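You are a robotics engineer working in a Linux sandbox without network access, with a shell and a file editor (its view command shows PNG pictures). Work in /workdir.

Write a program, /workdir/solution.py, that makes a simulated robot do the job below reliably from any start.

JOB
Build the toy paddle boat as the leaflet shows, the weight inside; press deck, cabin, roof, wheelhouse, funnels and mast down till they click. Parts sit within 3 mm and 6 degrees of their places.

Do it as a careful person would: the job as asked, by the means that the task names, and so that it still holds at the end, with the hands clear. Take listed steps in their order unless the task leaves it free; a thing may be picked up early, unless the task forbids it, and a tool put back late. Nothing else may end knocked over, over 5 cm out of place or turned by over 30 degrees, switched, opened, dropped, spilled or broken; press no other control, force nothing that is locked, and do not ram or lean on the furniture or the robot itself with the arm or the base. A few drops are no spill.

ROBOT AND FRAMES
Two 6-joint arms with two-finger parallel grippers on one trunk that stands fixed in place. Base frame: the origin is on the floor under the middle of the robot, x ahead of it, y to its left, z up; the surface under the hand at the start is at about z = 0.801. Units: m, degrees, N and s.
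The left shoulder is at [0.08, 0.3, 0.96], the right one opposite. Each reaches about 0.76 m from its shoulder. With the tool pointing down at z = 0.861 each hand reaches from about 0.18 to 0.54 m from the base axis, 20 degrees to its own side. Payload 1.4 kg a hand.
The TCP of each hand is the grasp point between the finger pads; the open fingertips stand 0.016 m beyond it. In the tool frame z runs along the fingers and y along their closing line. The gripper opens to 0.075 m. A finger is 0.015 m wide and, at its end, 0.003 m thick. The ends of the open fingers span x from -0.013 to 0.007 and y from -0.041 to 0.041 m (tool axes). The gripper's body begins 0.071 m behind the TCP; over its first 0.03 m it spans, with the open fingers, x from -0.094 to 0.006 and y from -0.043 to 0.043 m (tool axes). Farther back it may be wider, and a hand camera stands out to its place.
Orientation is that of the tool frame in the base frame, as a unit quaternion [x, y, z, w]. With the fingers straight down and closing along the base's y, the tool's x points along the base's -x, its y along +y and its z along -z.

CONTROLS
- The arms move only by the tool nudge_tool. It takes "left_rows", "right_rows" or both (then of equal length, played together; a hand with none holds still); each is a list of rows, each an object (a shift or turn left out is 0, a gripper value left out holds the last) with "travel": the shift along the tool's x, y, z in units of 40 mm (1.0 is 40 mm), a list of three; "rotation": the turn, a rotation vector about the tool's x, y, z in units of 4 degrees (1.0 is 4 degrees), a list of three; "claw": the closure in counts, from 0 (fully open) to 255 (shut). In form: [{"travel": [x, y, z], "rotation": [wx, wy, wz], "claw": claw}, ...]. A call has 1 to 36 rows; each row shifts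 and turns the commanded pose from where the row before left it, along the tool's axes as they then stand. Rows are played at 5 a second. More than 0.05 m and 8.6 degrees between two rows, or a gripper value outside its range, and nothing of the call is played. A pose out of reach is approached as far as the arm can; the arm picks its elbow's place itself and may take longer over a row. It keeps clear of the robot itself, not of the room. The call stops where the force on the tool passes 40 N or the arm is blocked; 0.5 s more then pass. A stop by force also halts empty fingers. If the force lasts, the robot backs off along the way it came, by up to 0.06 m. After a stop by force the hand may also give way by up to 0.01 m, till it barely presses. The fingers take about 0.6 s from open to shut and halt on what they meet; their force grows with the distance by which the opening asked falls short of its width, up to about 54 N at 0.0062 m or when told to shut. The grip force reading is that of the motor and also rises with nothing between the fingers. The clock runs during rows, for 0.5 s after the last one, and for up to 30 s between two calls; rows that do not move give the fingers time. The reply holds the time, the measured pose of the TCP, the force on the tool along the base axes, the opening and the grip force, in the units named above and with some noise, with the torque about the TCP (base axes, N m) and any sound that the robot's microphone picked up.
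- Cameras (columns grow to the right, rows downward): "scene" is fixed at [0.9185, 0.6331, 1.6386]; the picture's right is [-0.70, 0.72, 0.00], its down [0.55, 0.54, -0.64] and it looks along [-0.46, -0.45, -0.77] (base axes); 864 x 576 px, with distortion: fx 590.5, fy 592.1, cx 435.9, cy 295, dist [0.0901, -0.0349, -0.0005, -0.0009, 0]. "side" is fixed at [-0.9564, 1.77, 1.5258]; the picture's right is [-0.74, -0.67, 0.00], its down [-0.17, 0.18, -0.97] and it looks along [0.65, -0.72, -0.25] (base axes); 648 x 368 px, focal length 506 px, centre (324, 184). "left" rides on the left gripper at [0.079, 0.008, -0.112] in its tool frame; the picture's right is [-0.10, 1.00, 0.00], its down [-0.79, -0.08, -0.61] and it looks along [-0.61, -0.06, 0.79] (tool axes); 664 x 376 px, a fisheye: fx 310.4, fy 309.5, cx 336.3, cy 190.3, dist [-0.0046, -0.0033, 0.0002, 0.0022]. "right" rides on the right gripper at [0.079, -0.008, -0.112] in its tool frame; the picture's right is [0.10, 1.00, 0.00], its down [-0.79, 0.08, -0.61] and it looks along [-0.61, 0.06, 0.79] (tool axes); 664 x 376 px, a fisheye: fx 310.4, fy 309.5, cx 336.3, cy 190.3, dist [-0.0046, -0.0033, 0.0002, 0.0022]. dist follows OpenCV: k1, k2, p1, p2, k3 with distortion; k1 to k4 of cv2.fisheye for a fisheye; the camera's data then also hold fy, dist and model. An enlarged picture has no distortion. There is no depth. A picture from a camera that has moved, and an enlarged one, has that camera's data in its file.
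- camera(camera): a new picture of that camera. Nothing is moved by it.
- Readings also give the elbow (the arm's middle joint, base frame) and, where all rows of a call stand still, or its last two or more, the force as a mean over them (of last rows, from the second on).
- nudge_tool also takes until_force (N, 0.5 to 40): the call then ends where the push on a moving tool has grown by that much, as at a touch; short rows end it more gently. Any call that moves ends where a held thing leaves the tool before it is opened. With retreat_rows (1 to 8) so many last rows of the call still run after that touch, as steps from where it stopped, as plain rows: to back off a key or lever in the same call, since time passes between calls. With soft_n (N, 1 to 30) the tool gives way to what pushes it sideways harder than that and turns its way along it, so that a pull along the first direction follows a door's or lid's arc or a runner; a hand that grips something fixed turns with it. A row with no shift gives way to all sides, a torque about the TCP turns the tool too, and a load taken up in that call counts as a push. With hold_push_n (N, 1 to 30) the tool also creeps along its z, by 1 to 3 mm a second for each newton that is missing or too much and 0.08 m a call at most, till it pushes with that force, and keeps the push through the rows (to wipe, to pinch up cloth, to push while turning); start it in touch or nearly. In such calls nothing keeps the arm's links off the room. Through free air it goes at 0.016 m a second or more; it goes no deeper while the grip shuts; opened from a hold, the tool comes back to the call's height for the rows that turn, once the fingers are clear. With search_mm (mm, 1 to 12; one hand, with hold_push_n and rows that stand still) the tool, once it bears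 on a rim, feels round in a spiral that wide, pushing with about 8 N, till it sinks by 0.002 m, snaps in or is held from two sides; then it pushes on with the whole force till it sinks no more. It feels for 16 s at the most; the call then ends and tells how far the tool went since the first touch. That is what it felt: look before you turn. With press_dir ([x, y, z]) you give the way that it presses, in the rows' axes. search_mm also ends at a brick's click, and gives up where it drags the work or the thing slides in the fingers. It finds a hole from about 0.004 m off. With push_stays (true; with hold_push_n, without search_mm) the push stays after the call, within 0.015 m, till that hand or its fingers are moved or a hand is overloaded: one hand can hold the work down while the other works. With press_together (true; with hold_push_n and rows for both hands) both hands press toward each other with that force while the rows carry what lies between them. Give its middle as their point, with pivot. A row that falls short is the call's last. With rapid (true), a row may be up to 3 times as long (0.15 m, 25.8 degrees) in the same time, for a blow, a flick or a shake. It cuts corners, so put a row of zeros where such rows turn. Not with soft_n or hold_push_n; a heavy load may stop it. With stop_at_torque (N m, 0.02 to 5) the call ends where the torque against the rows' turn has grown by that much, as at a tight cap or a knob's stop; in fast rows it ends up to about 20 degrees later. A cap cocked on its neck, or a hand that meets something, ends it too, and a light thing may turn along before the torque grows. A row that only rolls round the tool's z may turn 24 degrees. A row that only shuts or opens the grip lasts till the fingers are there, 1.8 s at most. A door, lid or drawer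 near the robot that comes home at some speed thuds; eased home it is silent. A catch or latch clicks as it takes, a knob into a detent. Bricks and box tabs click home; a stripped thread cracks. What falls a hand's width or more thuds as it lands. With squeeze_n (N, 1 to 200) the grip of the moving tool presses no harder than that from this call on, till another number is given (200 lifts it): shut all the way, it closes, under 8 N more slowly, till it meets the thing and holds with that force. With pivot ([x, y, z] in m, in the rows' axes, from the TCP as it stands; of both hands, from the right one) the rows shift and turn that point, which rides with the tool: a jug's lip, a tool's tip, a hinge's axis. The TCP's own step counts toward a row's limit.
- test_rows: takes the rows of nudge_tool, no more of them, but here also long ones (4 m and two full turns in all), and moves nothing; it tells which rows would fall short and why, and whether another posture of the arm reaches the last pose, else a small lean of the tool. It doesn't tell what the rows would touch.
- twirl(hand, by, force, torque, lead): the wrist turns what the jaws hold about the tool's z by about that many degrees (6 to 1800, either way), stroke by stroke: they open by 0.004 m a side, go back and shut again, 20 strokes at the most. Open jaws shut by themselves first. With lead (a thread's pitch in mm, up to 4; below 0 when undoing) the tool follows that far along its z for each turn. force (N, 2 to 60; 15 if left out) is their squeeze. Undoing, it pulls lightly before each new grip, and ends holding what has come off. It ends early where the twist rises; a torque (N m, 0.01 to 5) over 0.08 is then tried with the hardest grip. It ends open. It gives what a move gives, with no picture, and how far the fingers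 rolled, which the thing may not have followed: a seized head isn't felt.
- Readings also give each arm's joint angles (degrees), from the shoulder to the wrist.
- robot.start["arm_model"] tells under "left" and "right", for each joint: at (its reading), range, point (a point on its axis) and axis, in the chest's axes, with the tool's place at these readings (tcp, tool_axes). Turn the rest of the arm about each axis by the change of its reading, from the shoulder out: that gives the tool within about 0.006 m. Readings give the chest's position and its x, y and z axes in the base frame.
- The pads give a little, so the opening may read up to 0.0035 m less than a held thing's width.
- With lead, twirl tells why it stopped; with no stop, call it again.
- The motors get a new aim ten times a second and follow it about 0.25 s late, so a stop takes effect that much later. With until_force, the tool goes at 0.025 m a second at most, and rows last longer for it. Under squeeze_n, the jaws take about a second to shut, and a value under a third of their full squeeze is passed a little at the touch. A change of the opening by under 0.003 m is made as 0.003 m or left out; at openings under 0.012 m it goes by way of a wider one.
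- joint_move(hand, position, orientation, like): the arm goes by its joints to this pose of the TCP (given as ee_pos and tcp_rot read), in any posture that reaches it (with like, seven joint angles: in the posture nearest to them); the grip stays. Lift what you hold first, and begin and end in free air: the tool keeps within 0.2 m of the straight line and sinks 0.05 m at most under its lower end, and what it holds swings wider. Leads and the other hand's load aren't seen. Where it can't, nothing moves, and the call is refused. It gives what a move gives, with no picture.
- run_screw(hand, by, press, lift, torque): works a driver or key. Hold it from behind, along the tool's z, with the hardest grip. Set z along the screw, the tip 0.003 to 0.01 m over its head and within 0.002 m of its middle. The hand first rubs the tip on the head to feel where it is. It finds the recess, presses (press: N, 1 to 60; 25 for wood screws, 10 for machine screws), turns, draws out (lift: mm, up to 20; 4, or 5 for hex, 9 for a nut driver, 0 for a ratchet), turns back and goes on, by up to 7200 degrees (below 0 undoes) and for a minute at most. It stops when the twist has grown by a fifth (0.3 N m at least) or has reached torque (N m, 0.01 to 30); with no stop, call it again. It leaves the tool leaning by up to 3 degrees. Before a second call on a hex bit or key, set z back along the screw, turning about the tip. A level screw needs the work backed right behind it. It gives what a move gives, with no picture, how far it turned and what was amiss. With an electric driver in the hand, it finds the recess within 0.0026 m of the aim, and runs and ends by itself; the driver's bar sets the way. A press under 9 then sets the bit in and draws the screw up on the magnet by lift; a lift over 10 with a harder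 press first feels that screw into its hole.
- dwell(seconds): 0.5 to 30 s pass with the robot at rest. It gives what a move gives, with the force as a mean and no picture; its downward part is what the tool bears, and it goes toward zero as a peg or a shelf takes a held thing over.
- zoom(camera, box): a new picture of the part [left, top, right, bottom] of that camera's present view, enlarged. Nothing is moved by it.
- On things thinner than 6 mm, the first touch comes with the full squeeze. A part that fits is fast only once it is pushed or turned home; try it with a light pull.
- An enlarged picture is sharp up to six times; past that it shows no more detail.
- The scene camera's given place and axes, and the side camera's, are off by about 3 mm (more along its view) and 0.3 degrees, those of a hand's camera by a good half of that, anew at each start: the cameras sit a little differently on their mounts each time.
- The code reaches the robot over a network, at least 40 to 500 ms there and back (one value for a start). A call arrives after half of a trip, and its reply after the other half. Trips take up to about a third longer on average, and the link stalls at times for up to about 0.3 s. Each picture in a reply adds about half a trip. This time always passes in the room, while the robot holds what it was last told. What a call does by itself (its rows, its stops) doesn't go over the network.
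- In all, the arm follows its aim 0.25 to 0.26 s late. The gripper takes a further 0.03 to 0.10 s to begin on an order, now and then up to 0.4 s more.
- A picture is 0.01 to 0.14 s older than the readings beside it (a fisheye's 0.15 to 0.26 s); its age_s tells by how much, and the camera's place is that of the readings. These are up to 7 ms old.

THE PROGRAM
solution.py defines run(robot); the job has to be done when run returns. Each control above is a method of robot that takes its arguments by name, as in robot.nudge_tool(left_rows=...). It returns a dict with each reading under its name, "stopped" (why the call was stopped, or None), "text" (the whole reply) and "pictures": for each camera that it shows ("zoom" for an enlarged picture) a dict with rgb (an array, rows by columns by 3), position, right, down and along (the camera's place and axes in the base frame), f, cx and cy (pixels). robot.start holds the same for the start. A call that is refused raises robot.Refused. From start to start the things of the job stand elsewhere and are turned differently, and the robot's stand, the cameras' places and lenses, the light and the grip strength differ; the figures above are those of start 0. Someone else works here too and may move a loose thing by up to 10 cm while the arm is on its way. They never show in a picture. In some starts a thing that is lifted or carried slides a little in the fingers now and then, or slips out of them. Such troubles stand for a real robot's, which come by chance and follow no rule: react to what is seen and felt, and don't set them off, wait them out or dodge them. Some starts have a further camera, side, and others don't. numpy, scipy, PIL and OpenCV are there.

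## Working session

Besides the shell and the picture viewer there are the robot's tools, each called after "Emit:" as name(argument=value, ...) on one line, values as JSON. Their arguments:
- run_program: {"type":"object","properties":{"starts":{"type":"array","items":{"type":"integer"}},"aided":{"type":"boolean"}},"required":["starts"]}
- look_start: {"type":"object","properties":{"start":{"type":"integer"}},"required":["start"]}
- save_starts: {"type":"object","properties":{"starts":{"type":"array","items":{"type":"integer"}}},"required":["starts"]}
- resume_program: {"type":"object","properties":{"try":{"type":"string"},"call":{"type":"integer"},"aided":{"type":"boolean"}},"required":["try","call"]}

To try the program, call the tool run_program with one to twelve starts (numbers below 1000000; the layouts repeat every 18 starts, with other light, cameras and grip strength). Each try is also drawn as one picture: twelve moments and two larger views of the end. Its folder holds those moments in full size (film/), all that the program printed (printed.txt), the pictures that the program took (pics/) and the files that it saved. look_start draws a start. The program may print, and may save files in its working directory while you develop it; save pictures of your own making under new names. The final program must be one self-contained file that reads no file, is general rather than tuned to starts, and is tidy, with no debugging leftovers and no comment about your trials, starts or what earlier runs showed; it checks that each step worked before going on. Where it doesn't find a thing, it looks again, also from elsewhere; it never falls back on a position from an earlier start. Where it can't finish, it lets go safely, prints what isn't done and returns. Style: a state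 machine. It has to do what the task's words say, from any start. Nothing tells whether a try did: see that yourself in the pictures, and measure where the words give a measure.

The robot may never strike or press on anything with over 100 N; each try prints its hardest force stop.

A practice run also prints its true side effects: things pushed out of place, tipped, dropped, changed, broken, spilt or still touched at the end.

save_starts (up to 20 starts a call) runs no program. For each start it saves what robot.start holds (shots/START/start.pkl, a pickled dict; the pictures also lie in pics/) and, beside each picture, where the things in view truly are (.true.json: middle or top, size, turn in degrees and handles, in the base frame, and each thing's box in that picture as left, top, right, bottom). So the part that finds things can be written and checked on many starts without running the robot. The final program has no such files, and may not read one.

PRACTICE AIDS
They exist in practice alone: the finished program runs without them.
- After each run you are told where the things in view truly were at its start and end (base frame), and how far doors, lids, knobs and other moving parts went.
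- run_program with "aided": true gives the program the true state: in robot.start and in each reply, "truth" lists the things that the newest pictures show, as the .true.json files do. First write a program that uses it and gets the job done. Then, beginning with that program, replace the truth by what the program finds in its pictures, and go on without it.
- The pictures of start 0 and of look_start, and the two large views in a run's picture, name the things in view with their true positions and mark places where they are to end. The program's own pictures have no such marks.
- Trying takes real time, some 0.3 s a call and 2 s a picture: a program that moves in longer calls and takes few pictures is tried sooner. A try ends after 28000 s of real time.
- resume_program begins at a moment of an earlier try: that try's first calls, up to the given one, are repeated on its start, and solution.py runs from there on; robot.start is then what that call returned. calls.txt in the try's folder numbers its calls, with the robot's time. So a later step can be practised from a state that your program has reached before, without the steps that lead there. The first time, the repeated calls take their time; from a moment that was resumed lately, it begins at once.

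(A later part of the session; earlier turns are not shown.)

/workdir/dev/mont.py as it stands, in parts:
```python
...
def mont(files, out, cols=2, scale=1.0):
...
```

View /workdir/v/a.png

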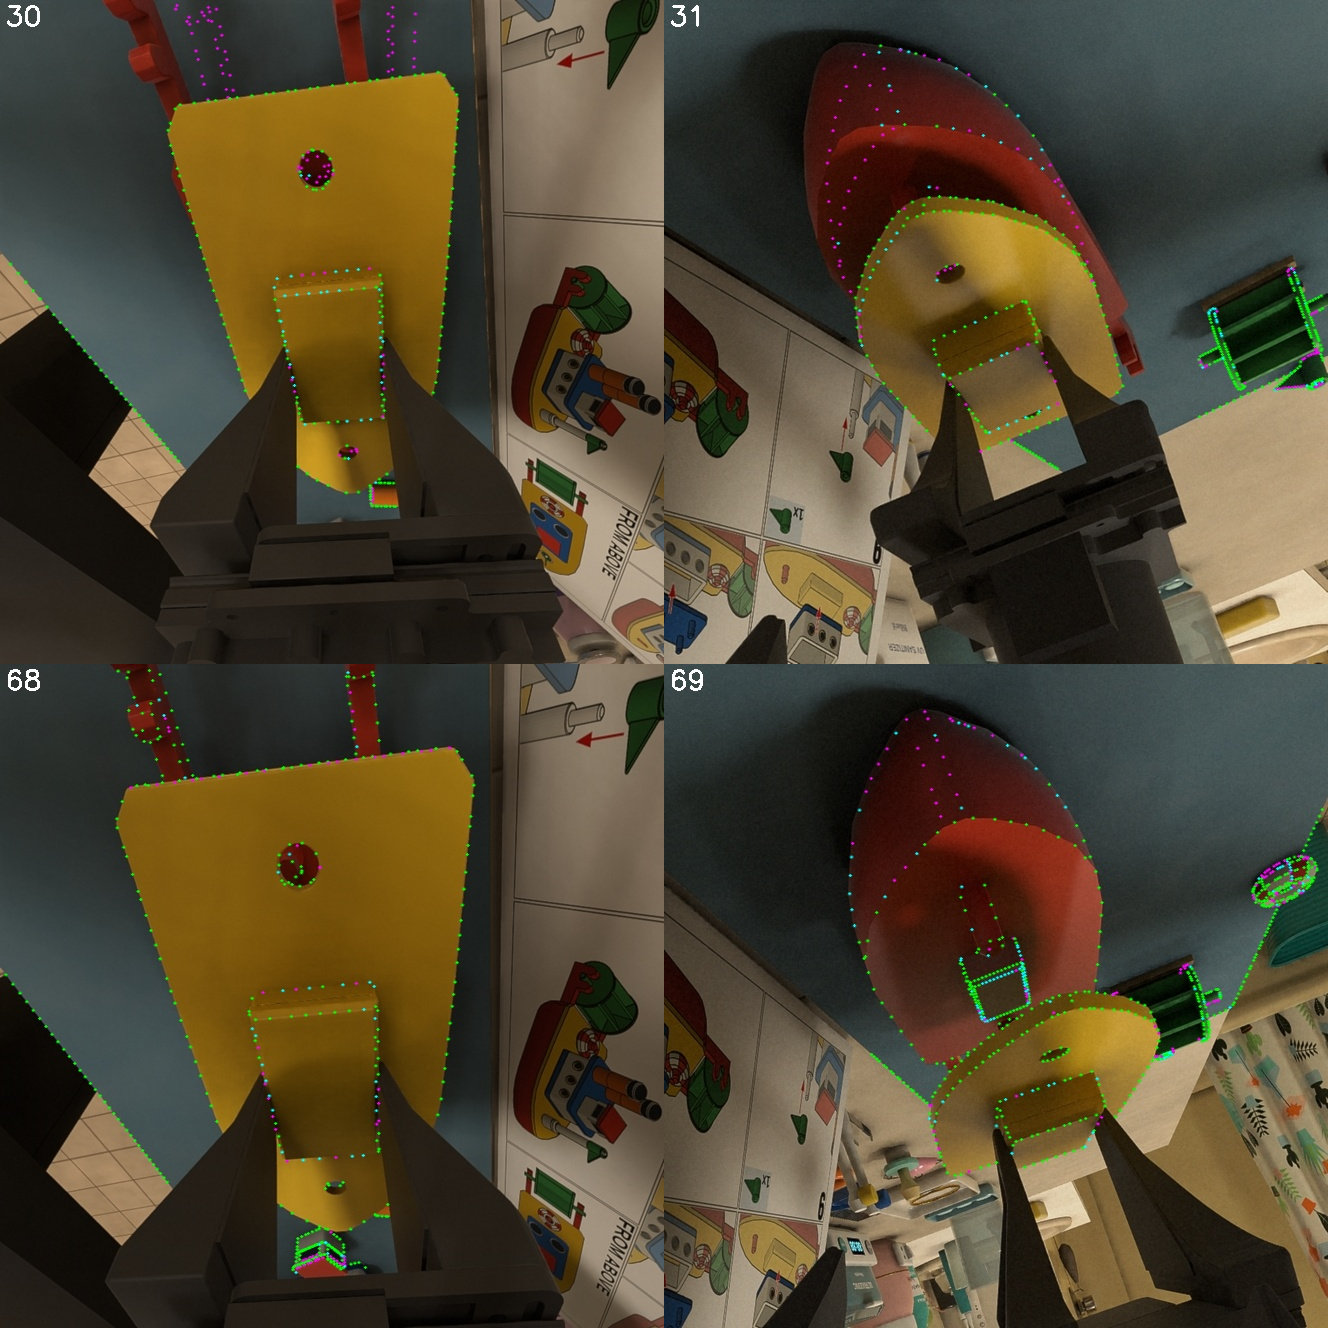

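```bash
cd /workdir; dev/lg 21 6 "FIT flag" "opening" | cut -c1-150 | head -24; echo == 19; dev/lg 21 19 "" "opening| aim " | grep -B7 -A12 "SETBACK" | cut -c1-150; echo == 33;  dev/lg 21 33 "" "opening| aim " | grep -B12 -A5 "SETBACK" | cut -c1-150
```

```text
 867 c482 p147 FIT flag
 871 c483 p147 travel left [-47.5 47.6 37.3 60.2 -13.5 -26.5] shortfall 0.0
 876 c484 p147 aim right [ 6.2 -27.5 115.5 50.6 27.3 30.1] of 20
 881 c487 p149 look board 0.82/91 hull 0.42/29 deck 0.87/39 cabin 0.17/29 roof 0.50/30 wheelho 0.65/76 funnel 0.62/75 funnel 0.63/64 mast 0.69/162 fla
 881 c487 p149 in hand [-2.1 -0.2 2 0.6 0.1 -1.1]
 885 c488 p149 move left 9 miss [-1.6 0 -0.8 0 0.1 0.2] trim [0 0 0 0 0 0.] F [-0.1 0.1 0.4]
 887 c489 p149 move left 3 miss [ 0.5 -0.3 2 -0 0 -0.1] trim [ 1.8 0.1 0.6 0 -0.1 -0.2] F [ 0.5 -0.2 0 ]
 887 c491 p151 look board 0.70/49 wheelho 0.77/36 mast 0.91/143 flag 0.79/81 deck 0.57/0 cabin 0.58/0 roof 0.64/0 funnel 0.55/0 funnel 0.61/0
 889 c492 p151 move left 2 miss [ 0.8 -0.2 -3.7 0.4 0.2 -0.1] trim [ 1.2 0.3 -1 0 -0.1 -0.1] F [ 1 -1.9 1 ]
 890 c493 p151 move left 2 miss [ 0.9 -1.3 -2.1 -0 0 -0.1] trim [ 1.6 0.7 2.1 -0.3 -0.2 0 ] F [ 5 -4.8 2.3]
 890 c495 p153 look board 0.78/54 wheelho 0.77/52 mast 0.91/126 flag 0.83/81 deck 0.72/0 cabin 0.49/0 roof 0.81/0 funnel 0.54/0 funnel 0.61/0
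 890 c495 p153 above [ 2.6 -0.3 0.1 -0.1 0.1 0.3]
 890 c495 p153 AGAIN [ 2.6 -0.3 0.1 -0.1 0.1 0.3]
 893 c496 p153 move left 4 miss [-5.4 1.7 5.6 -0.3 -0.4 0 ] trim [0 0 5 0 0 0.] F [-0.6 1.5 -0.2]
 893 c496 p153 in hand [-2.1 -0.1 2.1 0.2 -0.1 -1.2]
 895 c497 p153 move left 5 miss [-0.9 0.4 5.7 0.1 0 0.1] trim [0 0 5 0 0 0.] F [-3.6 3.4 -1.9]
 897 c498 p153 move left 3 miss [ 1.4 -0.6 -3.2 0.6 0.4 0.2] trim [ 0.2 -0.5 0.5 -0.1 -0 -0.1] F [ 1.2 -1.2 0 ]
 897 c500 p155 look board 0.79/56 wheelho 0.75/28 mast 0.94/142 flag 0.83/84 deck 0.59/0 cabin 0.54/0 roof 0.79/0 funnel 0.54/0 funnel 0.61/0
 899 c501 p155 move left 2 miss [ 1.1 -1.3 -2.4 0.2 -0.2 -0.3] trim [ 1.4 0.3 3.4 -0.5 -0.4 -0.2] F [ 2.6 -1.7 0 ]
 900 c502 p155 move left 2 miss [ 2.2 1.3 -0.8 -0.2 0.2 0 ] trim [ 2.5 1.6 5.2 -0.7 -0.3 -0.1] F [ 0.9 -1.4 0.8]
 900 c504 p157 look board 0.77/55 wheelho 0.77/47 mast 0.89/137 flag 0.82/84 deck 0.72/0 cabin 0.52/0 roof 0.80/0 funnel 0.54/0 funnel 0.62/0
 900 c504 p157 above [ 3.7 1.8 2.2 -0.3 0.2 0.3]
 900 c504 p157 AGAIN [ 3.7 1.8 2.2 -0.3 0.2 0.3]
 903 c505 p157 move left 4 miss [-4.9 -0.1 1.4 -0.8 -0.7 -0.1] trim [0 0 5 0 0 0.] F [ 4.4 -4.4 1.3]
== 19
 448 c266 p83 move right 4 miss [-0.9 -0.5 -0.1 -0.2 0.1 -0.2] trim [ 0.3 1.4 -1 0.3 0.2 -0.3] F [-0.1 0 0.6]
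 450 c267 p83 move right 3 miss [ 0.6 -0.7 0.9 -0.3 -0.1 -0.2] trim [ 0.9 1.7 -0.9 0.4 0.1 -0.2] F [ 2.5 -2.2 0.3]
 450 c267 p83 grasp miss [ 0.3 -0.5 1.2 0.3 0.2 -0.2]
 453 c269 p83 move right 5 miss [-1.6 -0.4 -0.1 0.2 0.6 -0.3] trim [0 0 5 0 0 0.] F [ 2.5 -0.3 -0.5]
 453 c269 p83 FIT funnel
 460 c270 p83 travel right [ 50.2 24.3 104.7 2.7 -64.3 -40.5] shortfall 0.0
 464 c271 p83 TEXT ['heard: thud', 'stopped in row 13 (right hand): the held thing left the tool; the commanded pose is now the measured one'] stopped
 464 c271 p83 SETBACK the right arm was stopped in row 13 (right hand): the held thing left the tool; the commanded pose is now the measured one
 464 c271 p83 RECOVER funnel
 468 c274 p83 move right 6 miss [ 1.5 -0.2 1.6 -1.1 -7.4 -0 ] trim [0 0 5 0 0 0.] F [0.8 0.2 0.1]
 468 c274 p83 CHOOSE funnel
 468 c274 p83 SEARCH funnel
 471 c276 p84 look board 0.75/116 hull 0.57/60 deck 0.85/45 cabin 0.33/77 roof 0.82/42 wheelho 0.73/83 funnel 0.62/0 mast 0.75/0
 471 c276 p84 spot funnel ('0.47', ([ 19 , -258.7, 9 ]), ([ 1 , -0.3, 0 ]))
 471 c276 p84 spot funnel ('0.47', ([ 19 , -258.7, 9 ]), ([ 1 , -0.3, 0 ]))
 477 c278 p85 look board 0.51/0 hull 0.43/0
 477 c278 p85 spot funnel ('0.57', ([ 18.8, -255.5, 9.3]), ([ 1 , -0.3, 0 ]))
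 477 c278 p85 CHOOSE funnel
 477 c278 p85 PLAN funnel right cost 8.4 width 19 to roof [31.3 59.5] [29.6 34.6]
 477 c278 p85 FETCH funnel
== 33
 316 c170 p54 look board 0.76/38 cabin 0.32/110 roof 0.97/45 wheelho 0.69/79 funnel 0.85/107 mast 0.93/32
 316 c170 p54 spot cabin ('0.28', ([ -2.8, -264.7, 0 ]), ([ 0., -0., 1.]))
 319 c171 p54 move right 5 miss [ 0.3 1.3 3.6 0.3 -0 0.3] trim [0 0 0 0 0 0.] F [ 0.3 -0.8 0.1]
 321 c172 p54 move right 5 miss [-0.2 -0.4 5.2 -0.2 -0.1 -0 ] trim [-0.3 -1 -2.9 -0.3 0 -0.2] F [0.5 0.2 4.4]
 321 c173 p54 amiss [('cabin', (0.31))]
 321 c173 p55 look cabin 0.31/109 funnel 0.73/54
 321 c173 p55 spot cabin ('0.29', ([ -2.9, -265 , 0 ]), ([ 0., -0., 1.]))
 324 c174 p55 move right 4 miss [ 0.2 0.1 14 -0.3 0.1 -0.1] trim [-0.1 -0.7 -7.1 -0.1 0.1 -0.2] F [ 2 0.9 12.7]
 325 c175 p55 move right 3 miss [-0 -0.3 21.5 -0.4 -0.6 -0.1] trim [ -0.3 -0.8 -12 0.2 -0 -0.1] F [ 2.5 1.4 17.5]
 327 c176 p55 move right 1 miss [-0.1 -0.4 21.3 -0.4 -0.6 -0.1] trim [ -0.3 -0.5 -12 0.5 0.4 -0.1] F [ 1.2 2 16.7]
 328 c177 p55 move right 1 miss [-0.2 -0.3 21.2 -0.4 -0.3 -0.1] trim [ -0.3 -0.2 -12 0.8 0.9 -0 ] F [-2 0.7 15.6]
 328 c177 p55 grasp miss [ 0.3 0.5 21.2 -0.3 0.4 -0.1]
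 328 c177 p55 SETBACK something keeps the hand from the cabin
 328 c177 p55 RECOVER cabin
 332 c179 p55 move right 9 miss [-0.3 0.1 0.8 -0.1 0.4 0 ] trim [0 0 5 0 0 0.] F [ 0.3 -0.2 -0.9]
 332 c179 p55 CHOOSE cabin
 332 c179 p55 PLAN cabin right cost 4.6 width 48 to deck [15.9 15 ] [64 64.]
 332 c179 p55 FETCH cabin
```

```bash
cd /workdir; cat src/h_kit.py src/l_plan.py
```

```text
from g_fit import *  # build: drop


# ----------------------------------------------------------------------------
# What each kind of part is like, how it can be held and where it belongs
# ----------------------------------------------------------------------------

# Places on the pad that may bear on a part: x and z in tool axes, in millimetres, and the cost of using them
PAD_SPOTS = ((-3.2, 2, 0), (-2, 7, 0.2), (-1, 11, 0.55), (2.5, 11.5, 1.4), (-4.5, 11.5, 1.4))
TIP_SPOTS = ((-0.3, 12.3, 2), (3.8, 12, 2), (-5.3, 12, 2))


@dataclass
class Hold:
    """A place for the pads, in millimetres: their middle, the closing line and the part's width there."""
    point: tuple
    closing: np.ndarray
    width: float
    cost: float = 0.0
    spots: tuple = PAD_SPOTS


@dataclass(eq=False)
class Kind:
    name: str
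    shape: Shape
    paints: list
    ups: list
    folds: int = 1
    holds: tuple = ()
    depth: float = 0.0
    drop: float = 0.0
    clicks: bool = False
    flips: bool = False

    @property
    def is_round(self):
        return self.folds == ROUND

    @cached_property
    def turns(self):
        """The turns that leave the part as it is."""
        turns = pose(turn(Z * np.arange(self.folds)[:, None] * 2 * math.pi / self.folds))
        flip = pose(turn(X * math.pi), 2 * self.shape.centre[2] * Z)
        return np.concatenate([turns, turns @ flip]) if self.flips else turns

    @cached_property
    def rests(self):
        """For each of the ups, the pose in which the part lies on z = 0 with its middle over the origin."""
        shape, rests = self.shape, []
        faces = ConvexHull(shape.corners).equations
        heights = -faces @ np.r_[shape.patches[0].mean(0), 1]
        for up in self.ups:
            face = faces[np.argmin(heights + (faces[:, :3] @ up > -0.9))]
            rotation = turn_between(face[:3], -Z)
            rests.append(pose(rotation, np.r_[-(rotation @ shape.centre)[:2], -face[3]]))
        return np.array(rests)

    def nearest(self, where, other):
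        """Of the poses in which the part is just as in the first, the one that is turned least from the other."""
        poses = where @ self.turns
        where = poses[np.argmax((poses[:, :3, :3] * other[:3, :3]).sum((1, 2)))]
        return where @ pose(turn(Z * self.is_round * heading(inverse(where) @ other)))

    def distance(self, where, other, tolerance):
        """By how many times the tolerance a part in one pose is shifted or turned from a part in the other."""
        middle = pose(position=self.shape.centre)
        step = difference(self.nearest(where, other) @ middle, other @ middle) / tolerance
        return max(length(step[:3]), length(step[3:]))


ROUND = 24
SEATED = spread(2.2, 4)

# paints: by which it is spotted; ups: its directions that may point up when it lies loose; folds: its symmetry;
# depth: how far it slides onto its seat; drop: how far above the seat it may be let go
HULL = Kind("hull", hull_shape(), [RED], [Z], 1, (Hold((0, 26.3, 30), Y, 31.4), Hold((0, -26.3, 30), Y, 31.4)))
WEIGHT = Kind("weight", weight_shape(), [STEEL], [Z, Y, X], 2,
              (Hold((0, 0, 16), Y, 20), Hold((0, 0, 16), X, 40), Hold((0, 0, 11), X, 40), Hold((0, 0, 11), Y, 20),
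               Hold((0, 0, 11), Z, 22)), 12 * MM, 6 * MM, flips=True)
DECK = Kind("deck", deck_shape(), [YELLOW], [Z], 1, (Hold((2, 0, 12), Y, 35.8), Hold((0, 0, 12), X, 59.4, 0.3)),
            19 * MM, clicks=True)
RING = Kind("life ring", ring_shape(), [RED, WHITE], [Z], ROUND, (Hold((0, 0, 5.5), Y, 29),), 14.5 * MM, 2 * MM)
WHEEL = Kind("paddle wheel", wheel_shape(), [GREEN], [X], ROUND, (Hold((16, 0, 0), Z, 46), Hold((0, 0, 0), Y, 42, 2)),
             12 * MM, 2 * MM, flips=True)
CABIN = Kind("cabin", cabin_shape(), [WHITE], [Z, -Z, Y, X], 2,
             (Hold((0, 0, 24), Y, 48), Hold((33.4, 0, 24), X, 5.2, 1), Hold((0, 21.4, 24), Y, 5.2, 1),
              Hold((0, 21.4, 17), Z, 34, 1)),
             14.5 * MM, clicks=True)
ROOF = Kind("roof", roof_shape(), [BLUE], [Z, -Z], 1,
            (Hold((0, 0, 12), Y, 56), Hold((WHEELHOUSE_X, 0, 21), Y, 17.8, 0.5), Hold((WHEELHOUSE_X, 0, 21), X, 17.8, 0.5)),
            10 * MM, clicks=True)
WHEELHOUSE = Kind("wheelhouse", wheelhouse_shape(), [RED, WHITE], [Z, X, -Z], 4,
                  (Hold((0, 0, 25), Y, 33), Hold((0, 0, 15), Z, 30, 1)), 13 * MM, clicks=True)
FUNNEL = Kind("funnel", funnel_shape(), [ORANGE], [X, Z, -Z], ROUND,
              (Hold((0, 0, 27), Y, 18.6), Hold((0, 0, 36), Y, 19, 0.6), Hold((0, 0, 12), Y, 18.4, 0.6), Hold((0, 0, 22), Z, 44, 1)),
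              14.5 * MM, clicks=True)
MAST = Kind("mast", mast_shape(), [WHITE], [Z, X], ROUND, (Hold((0, 0, 45), Y, 12.2),), 14.5 * MM, clicks=True)
FLAG = Kind("flag", flag_shape(), [GREEN], [Z, Y], 1,
            (*[Hold((0, 0, z), turn(Z * angle * DEG) @ Y, 13.8, abs(angle) / 60 + cost)
               for angle in range(-60, 61, 20) for z, cost in ((8.5, 0), (13.5, 0.6))],
             *[Hold((0, 0, 8.5), turn(Z * angle * DEG) @ Y, 13.8, 1, TIP_SPOTS) for angle in (-58, 58)],
             Hold((0, 0, 8.5), Z, 17, 1)), 19 * MM, 1.5 * MM, flips=True)

# The leaflet's steps in their order: the kind of part, the step that it sits on, and its seat there in millimetres
LEAFLET = [(WEIGHT, HULL, (0, 0, POCKET_FLOOR)),
           (DECK, HULL, (0, 0, HULL_TOP)),
           (RING, HULL, (STERN_PEG, 0, HULL_TOP + DECK_TOP)),
           (WHEEL, HULL, (FORK_X, 0, FORK_FLOOR + 3)),
           (CABIN, DECK, (0, 0, DECK_TOP)),
           (ROOF, CABIN, (0, 0, CABIN_TOP - ROOF_UNDER)),
           (WHEELHOUSE, ROOF, (WHEELHOUSE_X, 0, ROOF_TOP)),
           (FUNNEL, ROOF, (FUNNEL_X, FUNNEL_Y, ROOF_TOP)),
           (FUNNEL, ROOF, (FUNNEL_X, -FUNNEL_Y, ROOF_TOP)),
           (MAST, HULL, (BOW_PEG, 0, HULL_TOP + DECK_TOP)),
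           (FLAG, MAST, (0, 0, MAST_SHOULDER))]


class Part(Frame):
    """One piece of the kit. It has a parent while its place is known."""

    def __init__(self, kind, support=None, seat=(0, 0, 0)):
        super().__init__(np.eye(4), shape=kind.shape)
        self.kind, self.support = kind, support
        self.seat = pose(turn(X * 90 * DEG) if kind is WHEEL else None, np.array(seat) * MM)
        self.presses, self.clicked, self.done = 0, False, False

    @property
    def home(self):
        """The part's pose on its seat: on its support as that stands, and lined up with the hull."""
        hull = self.support
        while hull.support:
            hull = hull.support
        return pose(hull.pose[:3, :3], self.support.pose[:3, 3]) @ self.seat

    def is_near_seat(self, tolerance):
        return self.kind.distance(self.pose, self.home, tolerance) < 1


def joined_kind(parts):
    """The first of the parts with the others on it, as one thing. It can be held by what has clicked on near its middle."""
    solids, fillers, holds = [], [], []
    for part in parts:
        where = inverse(parts[0].pose) @ part.pose
        about, by = turn_vector(where[:3, :3]) / DEG, where[:3, 3] / MM
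        solids += [moved(solid, about, by) for solid in part.shape.solids]
        fillers += [moved(solid, about, by) for solid in part.shape.fillers]
        if part is parts[0] or part.clicked and length(by[:2]) < 10:
            holds += [Hold(where[:3, :3] @ hold.point + by, where[:3, :3] @ hold.closing, hold.width, hold.cost) for hold in part.kind.holds]
    return Kind("boat", Shape(*solids, fillers=fillers, spacing=2.5), [RED, YELLOW], [Z], 1, tuple(holds))
from k_world import *  # build: drop


# ----------------------------------------------------------------------------
# Planning: free room, routes, viewpoints and grips
# ----------------------------------------------------------------------------

TRUNK_FRONT = 0.135
HANDY, EASY_REACH = np.array([0.38, -0.03]), 0.5


def hand_corners(width):
    """The hand's outermost points in tool axes."""
    fingers = [shape.corners + way * Y * width / 2 + Z * MM for way, shape in FINGER_SHAPES.items()]
    return np.vstack([*fingers, PALM_SHAPE.corners])


def hand_skin(width):
    fingers = [shape.edge_points[::5] + way * Y * width / 2 for way, shape in FINGER_SHAPES.items()]
    return np.vstack([hand_corners(width), *fingers, PALM_SHAPE.edge_points])


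class Room:
    """What is in an arm's way at the moment, but for some parts."""

    def __init__(self, world, arm, *but):
        self.arm, self.backdrop, self.to_board = arm, world.backdrop.shape, inverse(world.board.pose)
        bodies = world.fixtures + [part for part in world.known if {arm.held, *but}.isdisjoint(part.lineage())]
        self.skins = [(body.centre, body.shape.radius, apply(body.pose, body.shape.skin)) for body in bodies]
        self.other_balls = world.other(arm).balls(world.other(arm).q)

    def points_near(self, middle, radius):
        near = [skin for centre, size, skin in self.skins if length(centre - middle) < radius + size + FAR]
        return np.vstack([np.zeros((0, 3)), *near])

    def height(self, points):
        """How far the lowest of the points is above the board or the counter."""
        points = apply(self.to_board, points)
        return (points[..., 2] - ground_height(points, 2 * MM)).min(-1)

    def hand_gap(self, tool, width):
        """How far the hand is from the parts and from what stands behind the board."""
        points = apply(inverse(tool), self.points_near(apply(tool, (0, 0, -0.08)), 0.12))
        gaps = [shape.gap(points - way * Y * width / 2) for way, shape in FINGER_SHAPES.items()]
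        behind = self.backdrop.gap(apply(self.to_board @ tool, hand_skin(width)))
        return min(*gaps, PALM_SHAPE.gap(points) - 2 * MM, behind)

    def arm_gap(self, q, with_other=True):
        """For each posture, how far the arm is from the trunk, from itself, from the counter and from the other arm."""
        balls, count = self.arm.balls(q), len(HAND_BALLS)

        def apart(these, radii, those, their_radii):
            distances = np.linalg.norm(these[..., :, None, :] - those[..., None, :, :], axis=-1)
            return (distances - radii[:, None] - their_radii).min((-1, -2))

        hand, radii = balls[..., :count, :], BALL_RADII[:count]
        gaps = [(hand[..., 0] - radii).min(-1) - TRUNK_FRONT, apart(hand, radii, balls[..., -4:, :], BALL_RADII[-4:]),
                self.height(balls[..., count:-4, :]) - 0.05]
        if with_other:
            gaps.append(apart(balls, BALL_RADII, self.other_balls, BALL_RADII))
        return np.min(gaps, 0)

    def body_gap(self, shape, where):
        """How far a body is from the parts, from the board and from what stands behind it."""
        corners, near = apply(where, shape.corners), self.points_near(apply(where, shape.centre), shape.radius)
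        return min(shape.gap(apply(inverse(where), near)), self.height(corners), self.backdrop.gap(apply(self.to_board, corners)))

    def wrist_gap(self, q):
        return self.body_gap(WRIST_SHAPE, self.arm.links(q)[1].pose)

    def gap(self, q):
        """How far the arm, and what it holds, is from everything in one posture."""
        arm, tool = self.arm, self.arm.tool(q)
        gaps = [self.arm_gap(q), self.wrist_gap(q), self.hand_gap(tool, arm.width), self.height(apply(tool, hand_corners(arm.width)))]
        return min(*gaps, self.body_gap(arm.held.shape, tool @ arm.held.local) if arm.held else FAR)


def straight(start, goal, pitch=0.015):
    """Poses along the straight way, without the start."""
    step = difference(goal, start)
    count = 1 + int(max(length(step[:3]) / pitch, length(step[3:]) / (8.2 * DEG)))
    return nudged(start, step * np.arange(1, count + 1)[:, None] / count)


def route(room, goal):
    """The lowest free way to the goal's joints, and by how much it comes too close to something, if it does."""
    arm = room.arm
    first, last = arm.tool(arm.q), arm.tool(goal)
    along = np.linspace(0, 1, 2 + int(max(abs(goal - arm.q).max() / (7 * DEG), length(last[:3, 3] - first[:3, 3]) / 0.028)))[:, None]
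    swing = arm.tool(arm.q + along * (goal - arm.q))
    line = pose(swing[:, :3, :3], first[:3, 3] + along * (last[:3, 3] - first[:3, 3]))
    ends, best = [(first[:3, 3], room.gap(arm.q)), (last[:3, 3], room.gap(goal))], (None, math.inf)
    for rise, across in itertools.product((0, 0.03, 0.06, 0.09, 0.13, 0.18, 0.25), (line, swing)):
        across = across.copy()
        across[:, 2, 3] = np.maximum(across[:, 2, 3], min(first[2, 3], last[2, 3]) + rise)
        way = arm.nearest_joints(np.concatenate([straight(first, across[0]), across[1:], straight(across[-1], last)]))
        tools, shortfall = arm.tool(way), 0
        for k in RANDOM.permutation(len(way)):
            wanted = min(15 * MM, *[gap - 2 * MM + 0.15 * length(tools[k, :3, 3] - end) for end, gap in ends])
            shortfall = max(shortfall, wanted - room.gap(way[k]))
            if shortfall > best[1]:
                break
        best = min(best, (way, shortfall), key=lambda choice: choice[1])
        if not shortfall:
            break
    return best


def viewpoints(room, point, distances, elevations):
    """Postures in which the hand's camera looks at the point past its fingers, and the camera's place in each."""
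    arm, sight = room.arm, turn(-Y * 16 * DEG) @ Z
    azimuth, elevation, roll, distance = grid(np.arange(-135, 136, 15), elevations, (-25, 0, 25), distances).reshape(-1, 4).T
    rotations = (axis_turns(2, azimuth * DEG) @ axis_turns(1, (elevation - 74) * DEG) @ FINGERS_DOWN
                 @ turn(sight * roll[:, None] * DEG))
    eyes = point - distance[:, None] * (rotations @ sight)
    q, reach = arm.joints(pose(rotations, eyes - rotations @ arm.camera.local[:3, 3]))
    free = (reach > 3 * DEG) & (room.arm_gap(q) > 0.025)
    return q[free], eyes[free]


# The room that may be left between an open finger and its part, and how deep a plan may let a fingertip touch
LEEWAYS, GRAZE = np.array([8, 5.5, 3.5]) * MM, 1.2 * MM


@dataclass
class Grip:
    """The tool's pose in a part's frame, and the part's width between the pads."""
    tool: np.ndarray
    width: float
    cost: float

    @property
    def openings(self):
        """With which the hand may come and go, from the widest."""
        return np.minimum(self.width + 2 * LEEWAYS, OPEN)

    def fits(self, width):
        return -4.5 * MM < width - self.width < 3 * MM


@cache
def grips_of(kind):
    """Every way of holding a part of this kind in which the hand touches it with the pads alone."""
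    grips, tried = [], np.zeros((0, 4, 4))
    for hold, angle, way in itertools.product(kind.holds, range(0, 360, 15), (1, -1)):
        closing = way * hold.closing
        along = turn(hold.closing * angle * DEG) @ unit(np.cross(hold.closing, X if abs(closing[2]) > 0.5 else Z))
        middle = pose(np.c_[np.cross(closing, along), closing, along], np.array(hold.point) * MM)
        if (abs(tried - middle).max((1, 2)) < 1e-5).any():
            continue
        tried = np.concatenate([tried, kind.turns @ middle])
        for x, z, cost in hold.spots:
            grip = Grip(middle @ pose(position=(-x * MM, 0, -z * MM)), hold.width * MM, hold.cost + cost)
            skin = apply(inverse(grip.tool), kind.shape.skin)
            gaps = (shape.gap(skin - side * Y * width / 2) for side, shape in FINGER_SHAPES.items()
                    for width in (grip.width + 4 * MM, grip.openings[0]))
            if PALM_SHAPE.gap(skin) > 6 * MM and all(gap > MM for gap in gaps):
                grips.append(grip)
    return grips


@dataclass
class Transfer:
    """One carry: the tool's pose in the part's frame, and the part's pose on the board or in the frame of its home."""
    arm: Arm
    part: Part
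    grip: Grip
    grasp: np.ndarray
    onto: Frame
    place: np.ndarray
    opening_before: float
    opening_after: float
    cost: float

    @property
    def goal(self):
        return (self.part.home if self.onto is self.part.support else self.onto.pose) @ self.place


def free_places(world, part):
    """Poses in which the part can be put down on the board, with room round it and within easy reach."""
    pitch, corner = 4 * MM, np.array([-0.3, -0.6, 0])

    def cells(points):
        return tuple(np.moveaxis(np.clip((points - corner)[..., :2] / pitch, 0, (149, 299)).astype(int), -1, 0))

    room, kind = Room(world, world.arms[0], part), part.kind
    free = np.ones((150, 300), np.uint8)
    free[cells(apply(room.to_board, room.points_near(world.board.pose[:3, 3], 1)))] = 0
    free[cells(np.r_[BOARD_HALF * MM, 0])[0]:] = 0
    free = cv2.distanceTransform(cv2.morphologyEx(free, cv2.MORPH_OPEN, None, iterations=2), cv2.DIST_L2, 3) * pitch
    spots, places = grid(np.arange(-0.075, 0.08, 0.005), np.arange(-0.39, 0.4, 0.01), [0]).reshape(-1, 3), []
    outline, remoteness = part.shape.skin[::1 + len(part.shape.skin) // 150], abs(apply(world.board.pose, spots)[:, 0] - HANDY[0])
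    for rest in kind.rests[kind.rests[:, 2, 2] > -0.9][:2]:
        for yaw in [0] if kind.is_round and rest[2, 2] > 0.9 else range(0, 360, 30):
            poses = pose(turn(Z * yaw * DEG), spots) @ rest
            outlines = apply(poses, outline)
            gaps = free[cells(outlines)].min(1) * (ground_height(outlines) == 0).all(1)
            merit = np.where(gaps > 8 * MM, np.minimum(gaps, 0.035) - 0.25 * remoteness, -1)
            while merit.max() > -1:
                places.append(world.board.pose @ poses[merit.argmax()])
                merit[np.linalg.norm(spots - spots[merit.argmax()], axis=1) < 0.1] = -1
    return places


class GripPlanner:
    """Finds the cheapest chain of carries from where a part is to where it is wanted.

    A hold is (place, side, grip, turn of the part). Its clearances are checked only when a chain would use it.
    """

    REGRIP = 4.0

    def __init__(self, world, part, shunned, ignored=None):
        self.world, self.part, self.shunned = world, part, shunned
        self.rooms, self.grips = [Room(world, arm, part, ignored) for arm in world.arms], grips_of(world.kind_of(part))
        holder = world.holder
        if holder:
            self.grips = self.grips + [Grip(inverse(part.local), holder.width + 0.5 * MM, 0)]
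        self.tools = part.kind.turns @ np.array([grip.tool for grip in self.grips])[:, None]
        self.corners = np.array([apply(grip.tool, hand_corners(grip.openings[-1])) for grip in self.grips])
        self.places, self.costs, self.endings, self.openings, self.seat = [], [], [], {}, None
        self.add_place(part.pose)
        if holder:
            hold = world.arms.index(holder), len(self.grips) - 1, 0
            self.costs[0].fill(np.inf)
            self.costs[0][hold], self.openings[(0, *hold)] = 0, holder.width

    def add_place(self, place, ending=np.inf):
        """Note a pose that the part may have, how awkward each hold is there, and the cost of leaving it there."""
        uphill = place[2] @ self.part.kind.turns
        heights = (self.corners @ uphill[:, :3].T).min(1) + uphill[:, 3] - self.world.board.pose[2, 3]
        above = heights > ground_height(apply(self.rooms[0].to_board, place[:3, 3]), -0.03) - GRAZE
        tools, costs = place @ self.tools[above], np.full((2, *above.shape), np.inf)
        lean = np.arccos(np.clip(-tools[:, 2, 2], -1, 1))
        for cost, arm in zip(costs, self.world.arms):
            if length(place[:3, 3] - arm_base(arm.name)) < 0.78:
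                reach = arm.joints(tools)[1] / DEG
                cost[above] = np.where(reach > 1, 4 * np.maximum(1 - reach / 15, 0) ** 3 + 0.8 * lean**2, np.inf)
        self.places.append(place)
        self.costs.append(costs)
        self.endings.append(ending)

    def press_costs(self):
        """A wrist that is bent too far can't press the part home: then the part has to be taken anew on its seat."""
        tools = self.places[self.seat] @ self.tools
        strain = np.array([abs(wind_up(arm.name, arm.joints(tools)[0])).max(-1) for arm in self.world.arms]) * FIRM_PUSH / MOST_WIND_UP
        return np.where(strain < 1, 2 * strain**2, strain * (10 if self.part.presses else 3))

    def crowding(self, place, side, grip, turned):
        """The cost of a hold for how close the hand comes to other things, and the opening at which that is least."""
        room, tool, grip = self.rooms[side], self.places[place] @ self.tools[grip, turned], self.grips[grip]
        above = shifted(tool, Z * (self.part.kind.depth + 12 * MM if place == self.seat else 5 * MM))
        q, reach = room.arm.joints(np.array([tool, above]))
        if reach.min() < 0 or min(*room.arm_gap(q, False), room.wrist_gap(q[0])) < 8 * MM or room.hand_gap(tool, grip.width) < 0:
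            return np.inf, OPEN
        best = -np.inf, OPEN
        for opening, leeway in zip(grip.openings, LEEWAYS):
            leeway = min(leeway, 3 * (room.height(apply(tool, hand_corners(opening))) + GRAZE))
            if leeway > max(best[0], 0):
                gaps = [room.hand_gap(shifted(tool, -back * tool[:3, 2]), opening) for back in (0, 0.04)]
                best = max(best, (min(leeway, *gaps), opening))
        failures = sum(length(difference(tool, other) / spread(12, 12)) < 1 for other in self.shunned)
        return (np.inf if best[0] < -GRAZE else 4 * max(1 - best[0] / (7 * MM), 0) ** 2.5 + 1.5 * failures), best[1]

    def cheapest_chain(self, links):
        """Its cost and its holds, two a carry. The links are the costs at the best turn, by place, side and grip."""
        links, fixed = links.reshape(len(links), -1), np.tile([grip.cost + self.REGRIP for grip in self.grips], 2)
        total, came_from = np.r_[0, np.full(len(links) - 1, np.inf)], {}
        for _ in range(min(4, len(links) - 1)):
            taken = total[:, None] + links
            left = taken.min(0) + fixed + links
            for place in np.flatnonzero(left.min(1) < total):
                total[place], hold = left[place].min(), left[place].argmin()
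                came_from[place] = taken[:, hold].argmin(), *divmod(hold, len(self.grips))
        chain, place = [], np.argmin(total + self.endings)
        while place in came_from:
            before, side, grip = came_from[place]
            chain = [(end, side, grip, self.costs[end][side, grip].argmin()) for end in (before, place)] + chain
            place = before
        return np.min(total + self.endings), chain

    def first_transfer(self):
        links = np.array([costs.min(2) for costs in self.costs])
        while True:
            cost, chain = self.cheapest_chain(links)
            fresh = [hold for hold in chain if hold not in self.openings]
            if not fresh:
                break
            for place, side, grip, turned in fresh:
                extra, self.openings[place, side, grip, turned] = self.crowding(place, side, grip, turned)
                self.costs[place][side, grip, turned] += extra
                links[place, side, grip] = self.costs[place][side, grip].min()
        self.result = cost, chain  # build: drop
        if not chain:
            return None
        (_, side, grip, taken), (place, _, _, left) = chain[:2]
        turns, on_board = self.part.kind.turns, self.rooms[0].to_board @ self.places[place]
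        onto, where = (self.part.support, np.eye(4)) if place == self.seat else (self.world.board, on_board)
        return Transfer(self.world.arms[side], self.part, self.grips[grip], self.tools[grip, taken], onto,
                        where @ turns[left] @ inverse(turns[taken]), self.openings[chain[0]], self.openings[chain[1]], cost)

    def to_seat(self):
        """The first carry on the part's way to its seat, or None."""
        self.seat = len(self.places)
        self.add_place(shifted(self.part.home, Z * self.part.kind.drop), 0)
        self.costs[self.seat] = 1.5 * self.costs[self.seat] + self.part.kind.clicks * self.press_costs()
        transfer = self.first_transfer()
        return transfer if transfer and transfer.cost < 2 * self.REGRIP + 1 else self.by_the_board(lambda place: np.inf)

    def by_the_board(self, ending):
        """The first carry if the part may be put down on the board; ending gives the cost of leaving it at a place."""
        for place in free_places(self.world, self.part):
            self.add_place(place, ending(place[:3, 3]))
        return self.first_transfer()


def reach_to(point):
    return min(length((point - arm_base(name))[:2]) for name in SIDE)


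def next_transfer(world, part, shunned):
    """The next carry towards seating a part: of the part, of a boat that stands too far off, or of what is in the way."""
    hull, held = world.hull, world.holder and world.holder.held
    far = reach_to(hull.pose[:3, 3])

    def nearer(place):
        return 30 * length(place[:2] - HANDY) if held or reach_to(place) < far - 0.03 else np.inf

    def aside(place):
        return 40 * sum(max(0.15 - length(place - body.centre), 0) for body in (part, hull))

    if held is hull or not held and far > EASY_REACH and len(shunned) < 3 and grips_of(world.kind_of(hull)):
        transfer = GripPlanner(world, hull, shunned).by_the_board(nearer)
        if transfer or held:
            return transfer
    transfer = GripPlanner(world, part, shunned).to_seat() if held in (None, part) else None
    if held:
        return transfer or GripPlanner(world, held, shunned).by_the_board(aside)
    cost = transfer.cost if transfer else np.inf
    for other in world.parts[1:] if cost > 4 * GripPlanner.REGRIP else []:
        near = min(length(other.centre - point) for point in (part.centre, part.home[:3, 3])) < 0.13
        if near and other.parent is world.board and other is not part:
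            without = GripPlanner(world, part, shunned, other).to_seat()
            if without and without.cost + 1.5 * GripPlanner.REGRIP < cost:
                return GripPlanner(world, other, shunned).by_the_board(aside) or transfer
    return transfer
```

```bash
cd /workdir/dev; cat mont.py; python - <<'E'
from mont import mont
mont(['../runs/021_start33/o054.jpg','../runs/021_start33/o056.jpg','../runs/021_start19/o083.jpg','../runs/021_start19/o084.jpg','../runs/020_start8/o046.jpg','../runs/020_start8/o047.jpg'],'/workdir/v/a.png',2,1)
E
cd ..; dev/lg 21 33 "RECOVER cabin" "opening| aim | move " | head -9 | cut -c1-150; grep -E "spot cabin" runs/021_start33/out.txt | head -3;  cat src/i_find.py
```

```text
import sys, cv2, numpy as np
def mont(files, out, cols=2, scale=1.0):
    ims=[cv2.imread(f) if isinstance(f,str) else f for f in files]
    ims=[cv2.resize(i,None,fx=scale,fy=scale,interpolation=cv2.INTER_AREA if scale<1 else cv2.INTER_CUBIC) for i in ims]
    h=max(i.shape[0] for i in ims); w=max(i.shape[1] for i in ims)
    rows=(len(ims)+cols-1)//cols
    M=np.zeros((rows*h,cols*w,3),np.uint8)
    for k,i in enumerate(ims):
        M[k//cols*h:k//cols*h+i.shape[0],k%cols*w:k%cols*w+i.shape[1]]=i
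    cv2.imwrite(out,M)
if __name__=='__main__':
    mont(sys.argv[4:],sys.argv[1],int(sys.argv[2]),float(sys.argv[3]))
 328 c177 p55 RECOVER cabin
 332 c179 p55 CHOOSE cabin
 332 c179 p55 PLAN cabin right cost 4.6 width 48 to deck [15.9 15 ] [64 64.]
 332 c179 p55 FETCH cabin
 332 c179 p55 travel right [ 0.2 15.4 108.4 38.7 -1.9 -13.2] shortfall 0.0
 334 c181 p55 amiss [('cabin', (0.26))]
 334 c181 p56 look board 0.74/28 cabin 0.26/85 roof 0.79/56 wheelho 0.63/80 funnel 0.78/113 mast 0.98/41
 334 c181 p56 spot cabin ('0.34', ([ 117 , -101.8, 26.8]), ([ 0., 1., -0.]))
 334 c181 p56 MOVED [188.2 148.9 1.7 -58.7 76.5 -61.5]
   9 c8 p4   spot cabin ('0.62', ([ 35.8, -209.2, 0. ]), ([0., 0., 1.]))
 311 c167 p53   spot cabin ('0.35', ([ -26.6, -262.2, 0. ]), ([-0., 0., 1.]))
 316 c170 p54   spot cabin ('0.28', ([ -2.8, -264.7, 0. ]), ([ 0., -0., 1.]))
from h_kit import *  # build: drop


# ----------------------------------------------------------------------------
# Finding the board and the parts
# ----------------------------------------------------------------------------

RANDOM = np.random.default_rng(0)
LYING, LEANING = spread([3, 3, 0.3], [0.5, 0.5, 8]), spread(3, 8)


def grid(*axes):
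    return np.stack(np.meshgrid(*axes, indexing="ij"), -1)


def cover(views, shape, poses):
    """For each pose: by how much the shape's paints outweigh the ground where it would show, and how large it would show."""
    points, paints, shown = shape.patches
    points = apply(poses, points)
    gain, size = np.zeros((2, len(poses)))
    for view in views:
        codes, ground, is_open, depth = view.sample(points)
        towards = ((view.eye - points.mean(1))[:, None] @ poses[:, :3, :3])[:, 0]
        weight = shown[np.argmax(towards @ DIRECTIONS.T, 1)] * is_open / depth**2
        gain += (weight * (LIKENESS[paints, codes] - ground)).sum(1)
        size += weight.sum(1)
    return gain, size


def climb(score, start, middle, sigma, rounds=6, count=50):
    """The best-scoring pose near the start, by drawing turns about the middle and shifts ever closer to the best ones."""
    pivot, mean, best = pose(position=middle), np.zeros(6), np.zeros(6)
    for _ in range(rounds):
        steps = np.vstack([best, mean, mean + RANDOM.normal(size=(count, 6)) * sigma])
        poses = nudged(start @ pivot, steps) @ inverse(pivot)
        scores = score(poses)
        order = np.argsort(-scores)[:count // 6]
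        best, mean, sigma = steps[order[0]], steps[order].mean(0), 0.6 * steps[order].std(0) + 0.3 * sigma
    return poses[order[0]], scores[order[0]]


def find_board(views, board):
    """The board's rough pose, from where the views show its mat; None if they show too little of it."""
    cells = grid(np.arange(0.1, 0.85, 0.015), np.arange(-0.9, 0.9, 0.015), [0.81]).reshape(-1, 3)
    votes = np.zeros(len(cells))
    for view in views:
        view.mask(board, [])
        codes, _, is_open, _ = view.sample(cells)
        votes += is_open * (LIKENESS[MAT, codes] - 0.5 * LIKENESS[OTHER, codes])
    if (votes > 0).sum() < 150:
        return None

    def score(poses):
        return (abs(apply(inverse(poses), cells)[..., :2]) < BOARD_HALF * MM).all(-1) @ votes

    return climb(score, pose(position=np.median(cells[votes > 0], 0)), np.zeros(3), spread([30, 90, 0], [0, 0, 8]), 12, 80)[0]


def ground_height(spots, margin=0):
    """The height of the board, taken as larger by the margin, or of the counter, at places given in the board's axes."""
    return np.where((abs(spots[..., :2]) < BOARD_HALF * MM + margin).all(-1), 0, -BOARD_THICKNESS * MM)


def likely_spots(kind, views, board, most):
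    """Places on and round the board, in its axes, where the views show patches of the kind's paints."""
    pitch, radius = 3 * MM, kind.shape.radius
    cells = grid(np.arange(-0.135, 0.2, pitch), np.arange(-0.56, 0.56, pitch), [apply(kind.rests[0], kind.shape.centre)[2]])[:, :, 0]
    shares, weights = np.zeros((len(kind.paints), *cells.shape[:2])), 3.0
    for view in views:
        codes, ground, is_open, depth = view.sample(apply(board.pose, cells))
        shares += is_open / depth**3 * np.maximum(LIKENESS[kind.paints][:, codes] - ground, 0)
        weights += is_open / depth**3
    behind = cells[..., 0] - BOARD_HALF[0] * MM
    shares *= ((behind < 0) | (abs(cells[..., 1]) > LEAFLET_HALF * MM)) / weights * np.clip(1 - behind / 0.09, 0, 1)
    patches = [cv2.GaussianBlur(share, (0, 0), 0.3 * radius / pitch) - 1.2 * cv2.blur(share, (int(3.5 * radius / pitch),) * 2)
               for share in shares]
    votes = np.sqrt(np.maximum(patches, 0)).sum(0) ** 2
    spots, least = [], max(0.03, 0.2 * votes.max())
    while len(spots) < most and votes.max() > least:
        spots.append(cells[np.unravel_index(votes.argmax(), votes.shape)])
        votes[np.linalg.norm(cells - spots[-1], axis=-1) < 1.3 * radius] = 0
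    return spots


@dataclass
class Sighting:
    """A pose for a part: how free its fit was, how usual such a pose is and how well it shows (both up to 1)."""
    pose: np.ndarray
    sigma: np.ndarray
    odds: float
    quality: float


def examine(kind, views, where, bodies, sigma, odds=1.0):
    """Fit a part's edges from a rough pose, the cameras giving a little."""
    body, belief = Frame(where, shape=kind.shape), Belief()
    for view in views[1:]:
        belief.reset(view.frame, spread(1, 0.03))
    cameras = belief.save()
    belief.reset(body, sigma)
    edges = agreement(fit(belief, views, [body], bodies + [body]), body)
    gain, size = cover(views, kind.shape, body.local[None])
    belief.restore(cameras)
    paints = max(gain[0], 0) / (0.7 * size[0] + 1e-4)
    return Sighting(body.local, sigma, odds, odds * edges * (0.5 + 0.5 * paints))


def best_views(views, point, radius, most=3):
    """The views that show the room round a point largest."""
    def size(view):
        _, _, is_open, depth = view.sample(point + 0.6 * radius * DIRECTIONS)
        return is_open.mean() ** 2 * view.focal / depth.mean()

    ranked = sorted(views, key=size, reverse=True)[:most]
    return [view for view in ranked if size(view) > 0.3 * size(ranked[0])]


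def sightings_at(kind, views, base, bodies):
    """The poses in which a part of this kind may lie near the origin of the base, on its x-y plane."""
    shape, guesses, sightings = kind.shape, [], []
    reach = min(0.3 * shape.radius, 10 * MM)
    steps = grid([-reach, 0, reach], [-reach, 0, reach], [0], [0], [0], np.arange(0, 360, 30) * DEG).reshape(-1, 6)

    def score(poses):
        return cover(views, shape, poses)[0]

    for number, rest in enumerate(kind.rests):
        poses = nudged(base, steps) @ rest
        scores = score(poses)
        for _ in range(1 if kind.is_round and abs(rest[2, 2]) > 0.9 else 2):
            best = scores.argmax()
            where, gain = climb(score, poses[best], shape.centre, np.array([reach / 2, reach / 2, 0, 0, 0, 12 * DEG]), 4, 36)
            guesses.append((gain, where, 0.9 if number else 1))
            scores[abs(wrap(steps[:, 5] - steps[best, 5])) < 70 * DEG] = -np.inf
    least = max(0.7 * max(guess[0] for guess in guesses), 1e-5)
    sightings = [examine(kind, views, where, bodies, LYING, odds) for gain, where, odds in guesses if gain > least]
    sightings.sort(key=lambda sighting: -sighting.quality)
    if sightings and 0.12 < sightings[0].quality < 0.7:
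        for sighting in sightings[:2]:
            where = climb(score, sighting.pose, shape.centre, spread(3, min(15, 0.4 / shape.radius)), 8)[0]
            sightings.append(examine(kind, views, where, bodies, LEANING, 0.85 * sighting.odds))
    return sightings


def find_part(kind, views, board, bodies):
    """The best sighting of a loose part of this kind among what the known bodies leave unexplained, or None."""
    for view in views:
        view.mask(board, [body for body in bodies if body is not board])
    sightings = []
    for spot in likely_spots(kind, views, board, 6):
        base = board.pose @ pose(position=np.r_[spot[:2], ground_height(spot)])
        near = best_views(views, apply(board.pose, spot), kind.shape.radius)
        close = [body for body in bodies if length(body.centre - base[:3, 3]) < body.shape.radius + kind.shape.radius + 0.06]
        sightings += sightings_at(kind, near, base, close)
        if any(sighting.quality > 0.6 for sighting in sightings):
            break
    return max(sightings, key=lambda sighting: sighting.quality, default=None)
```

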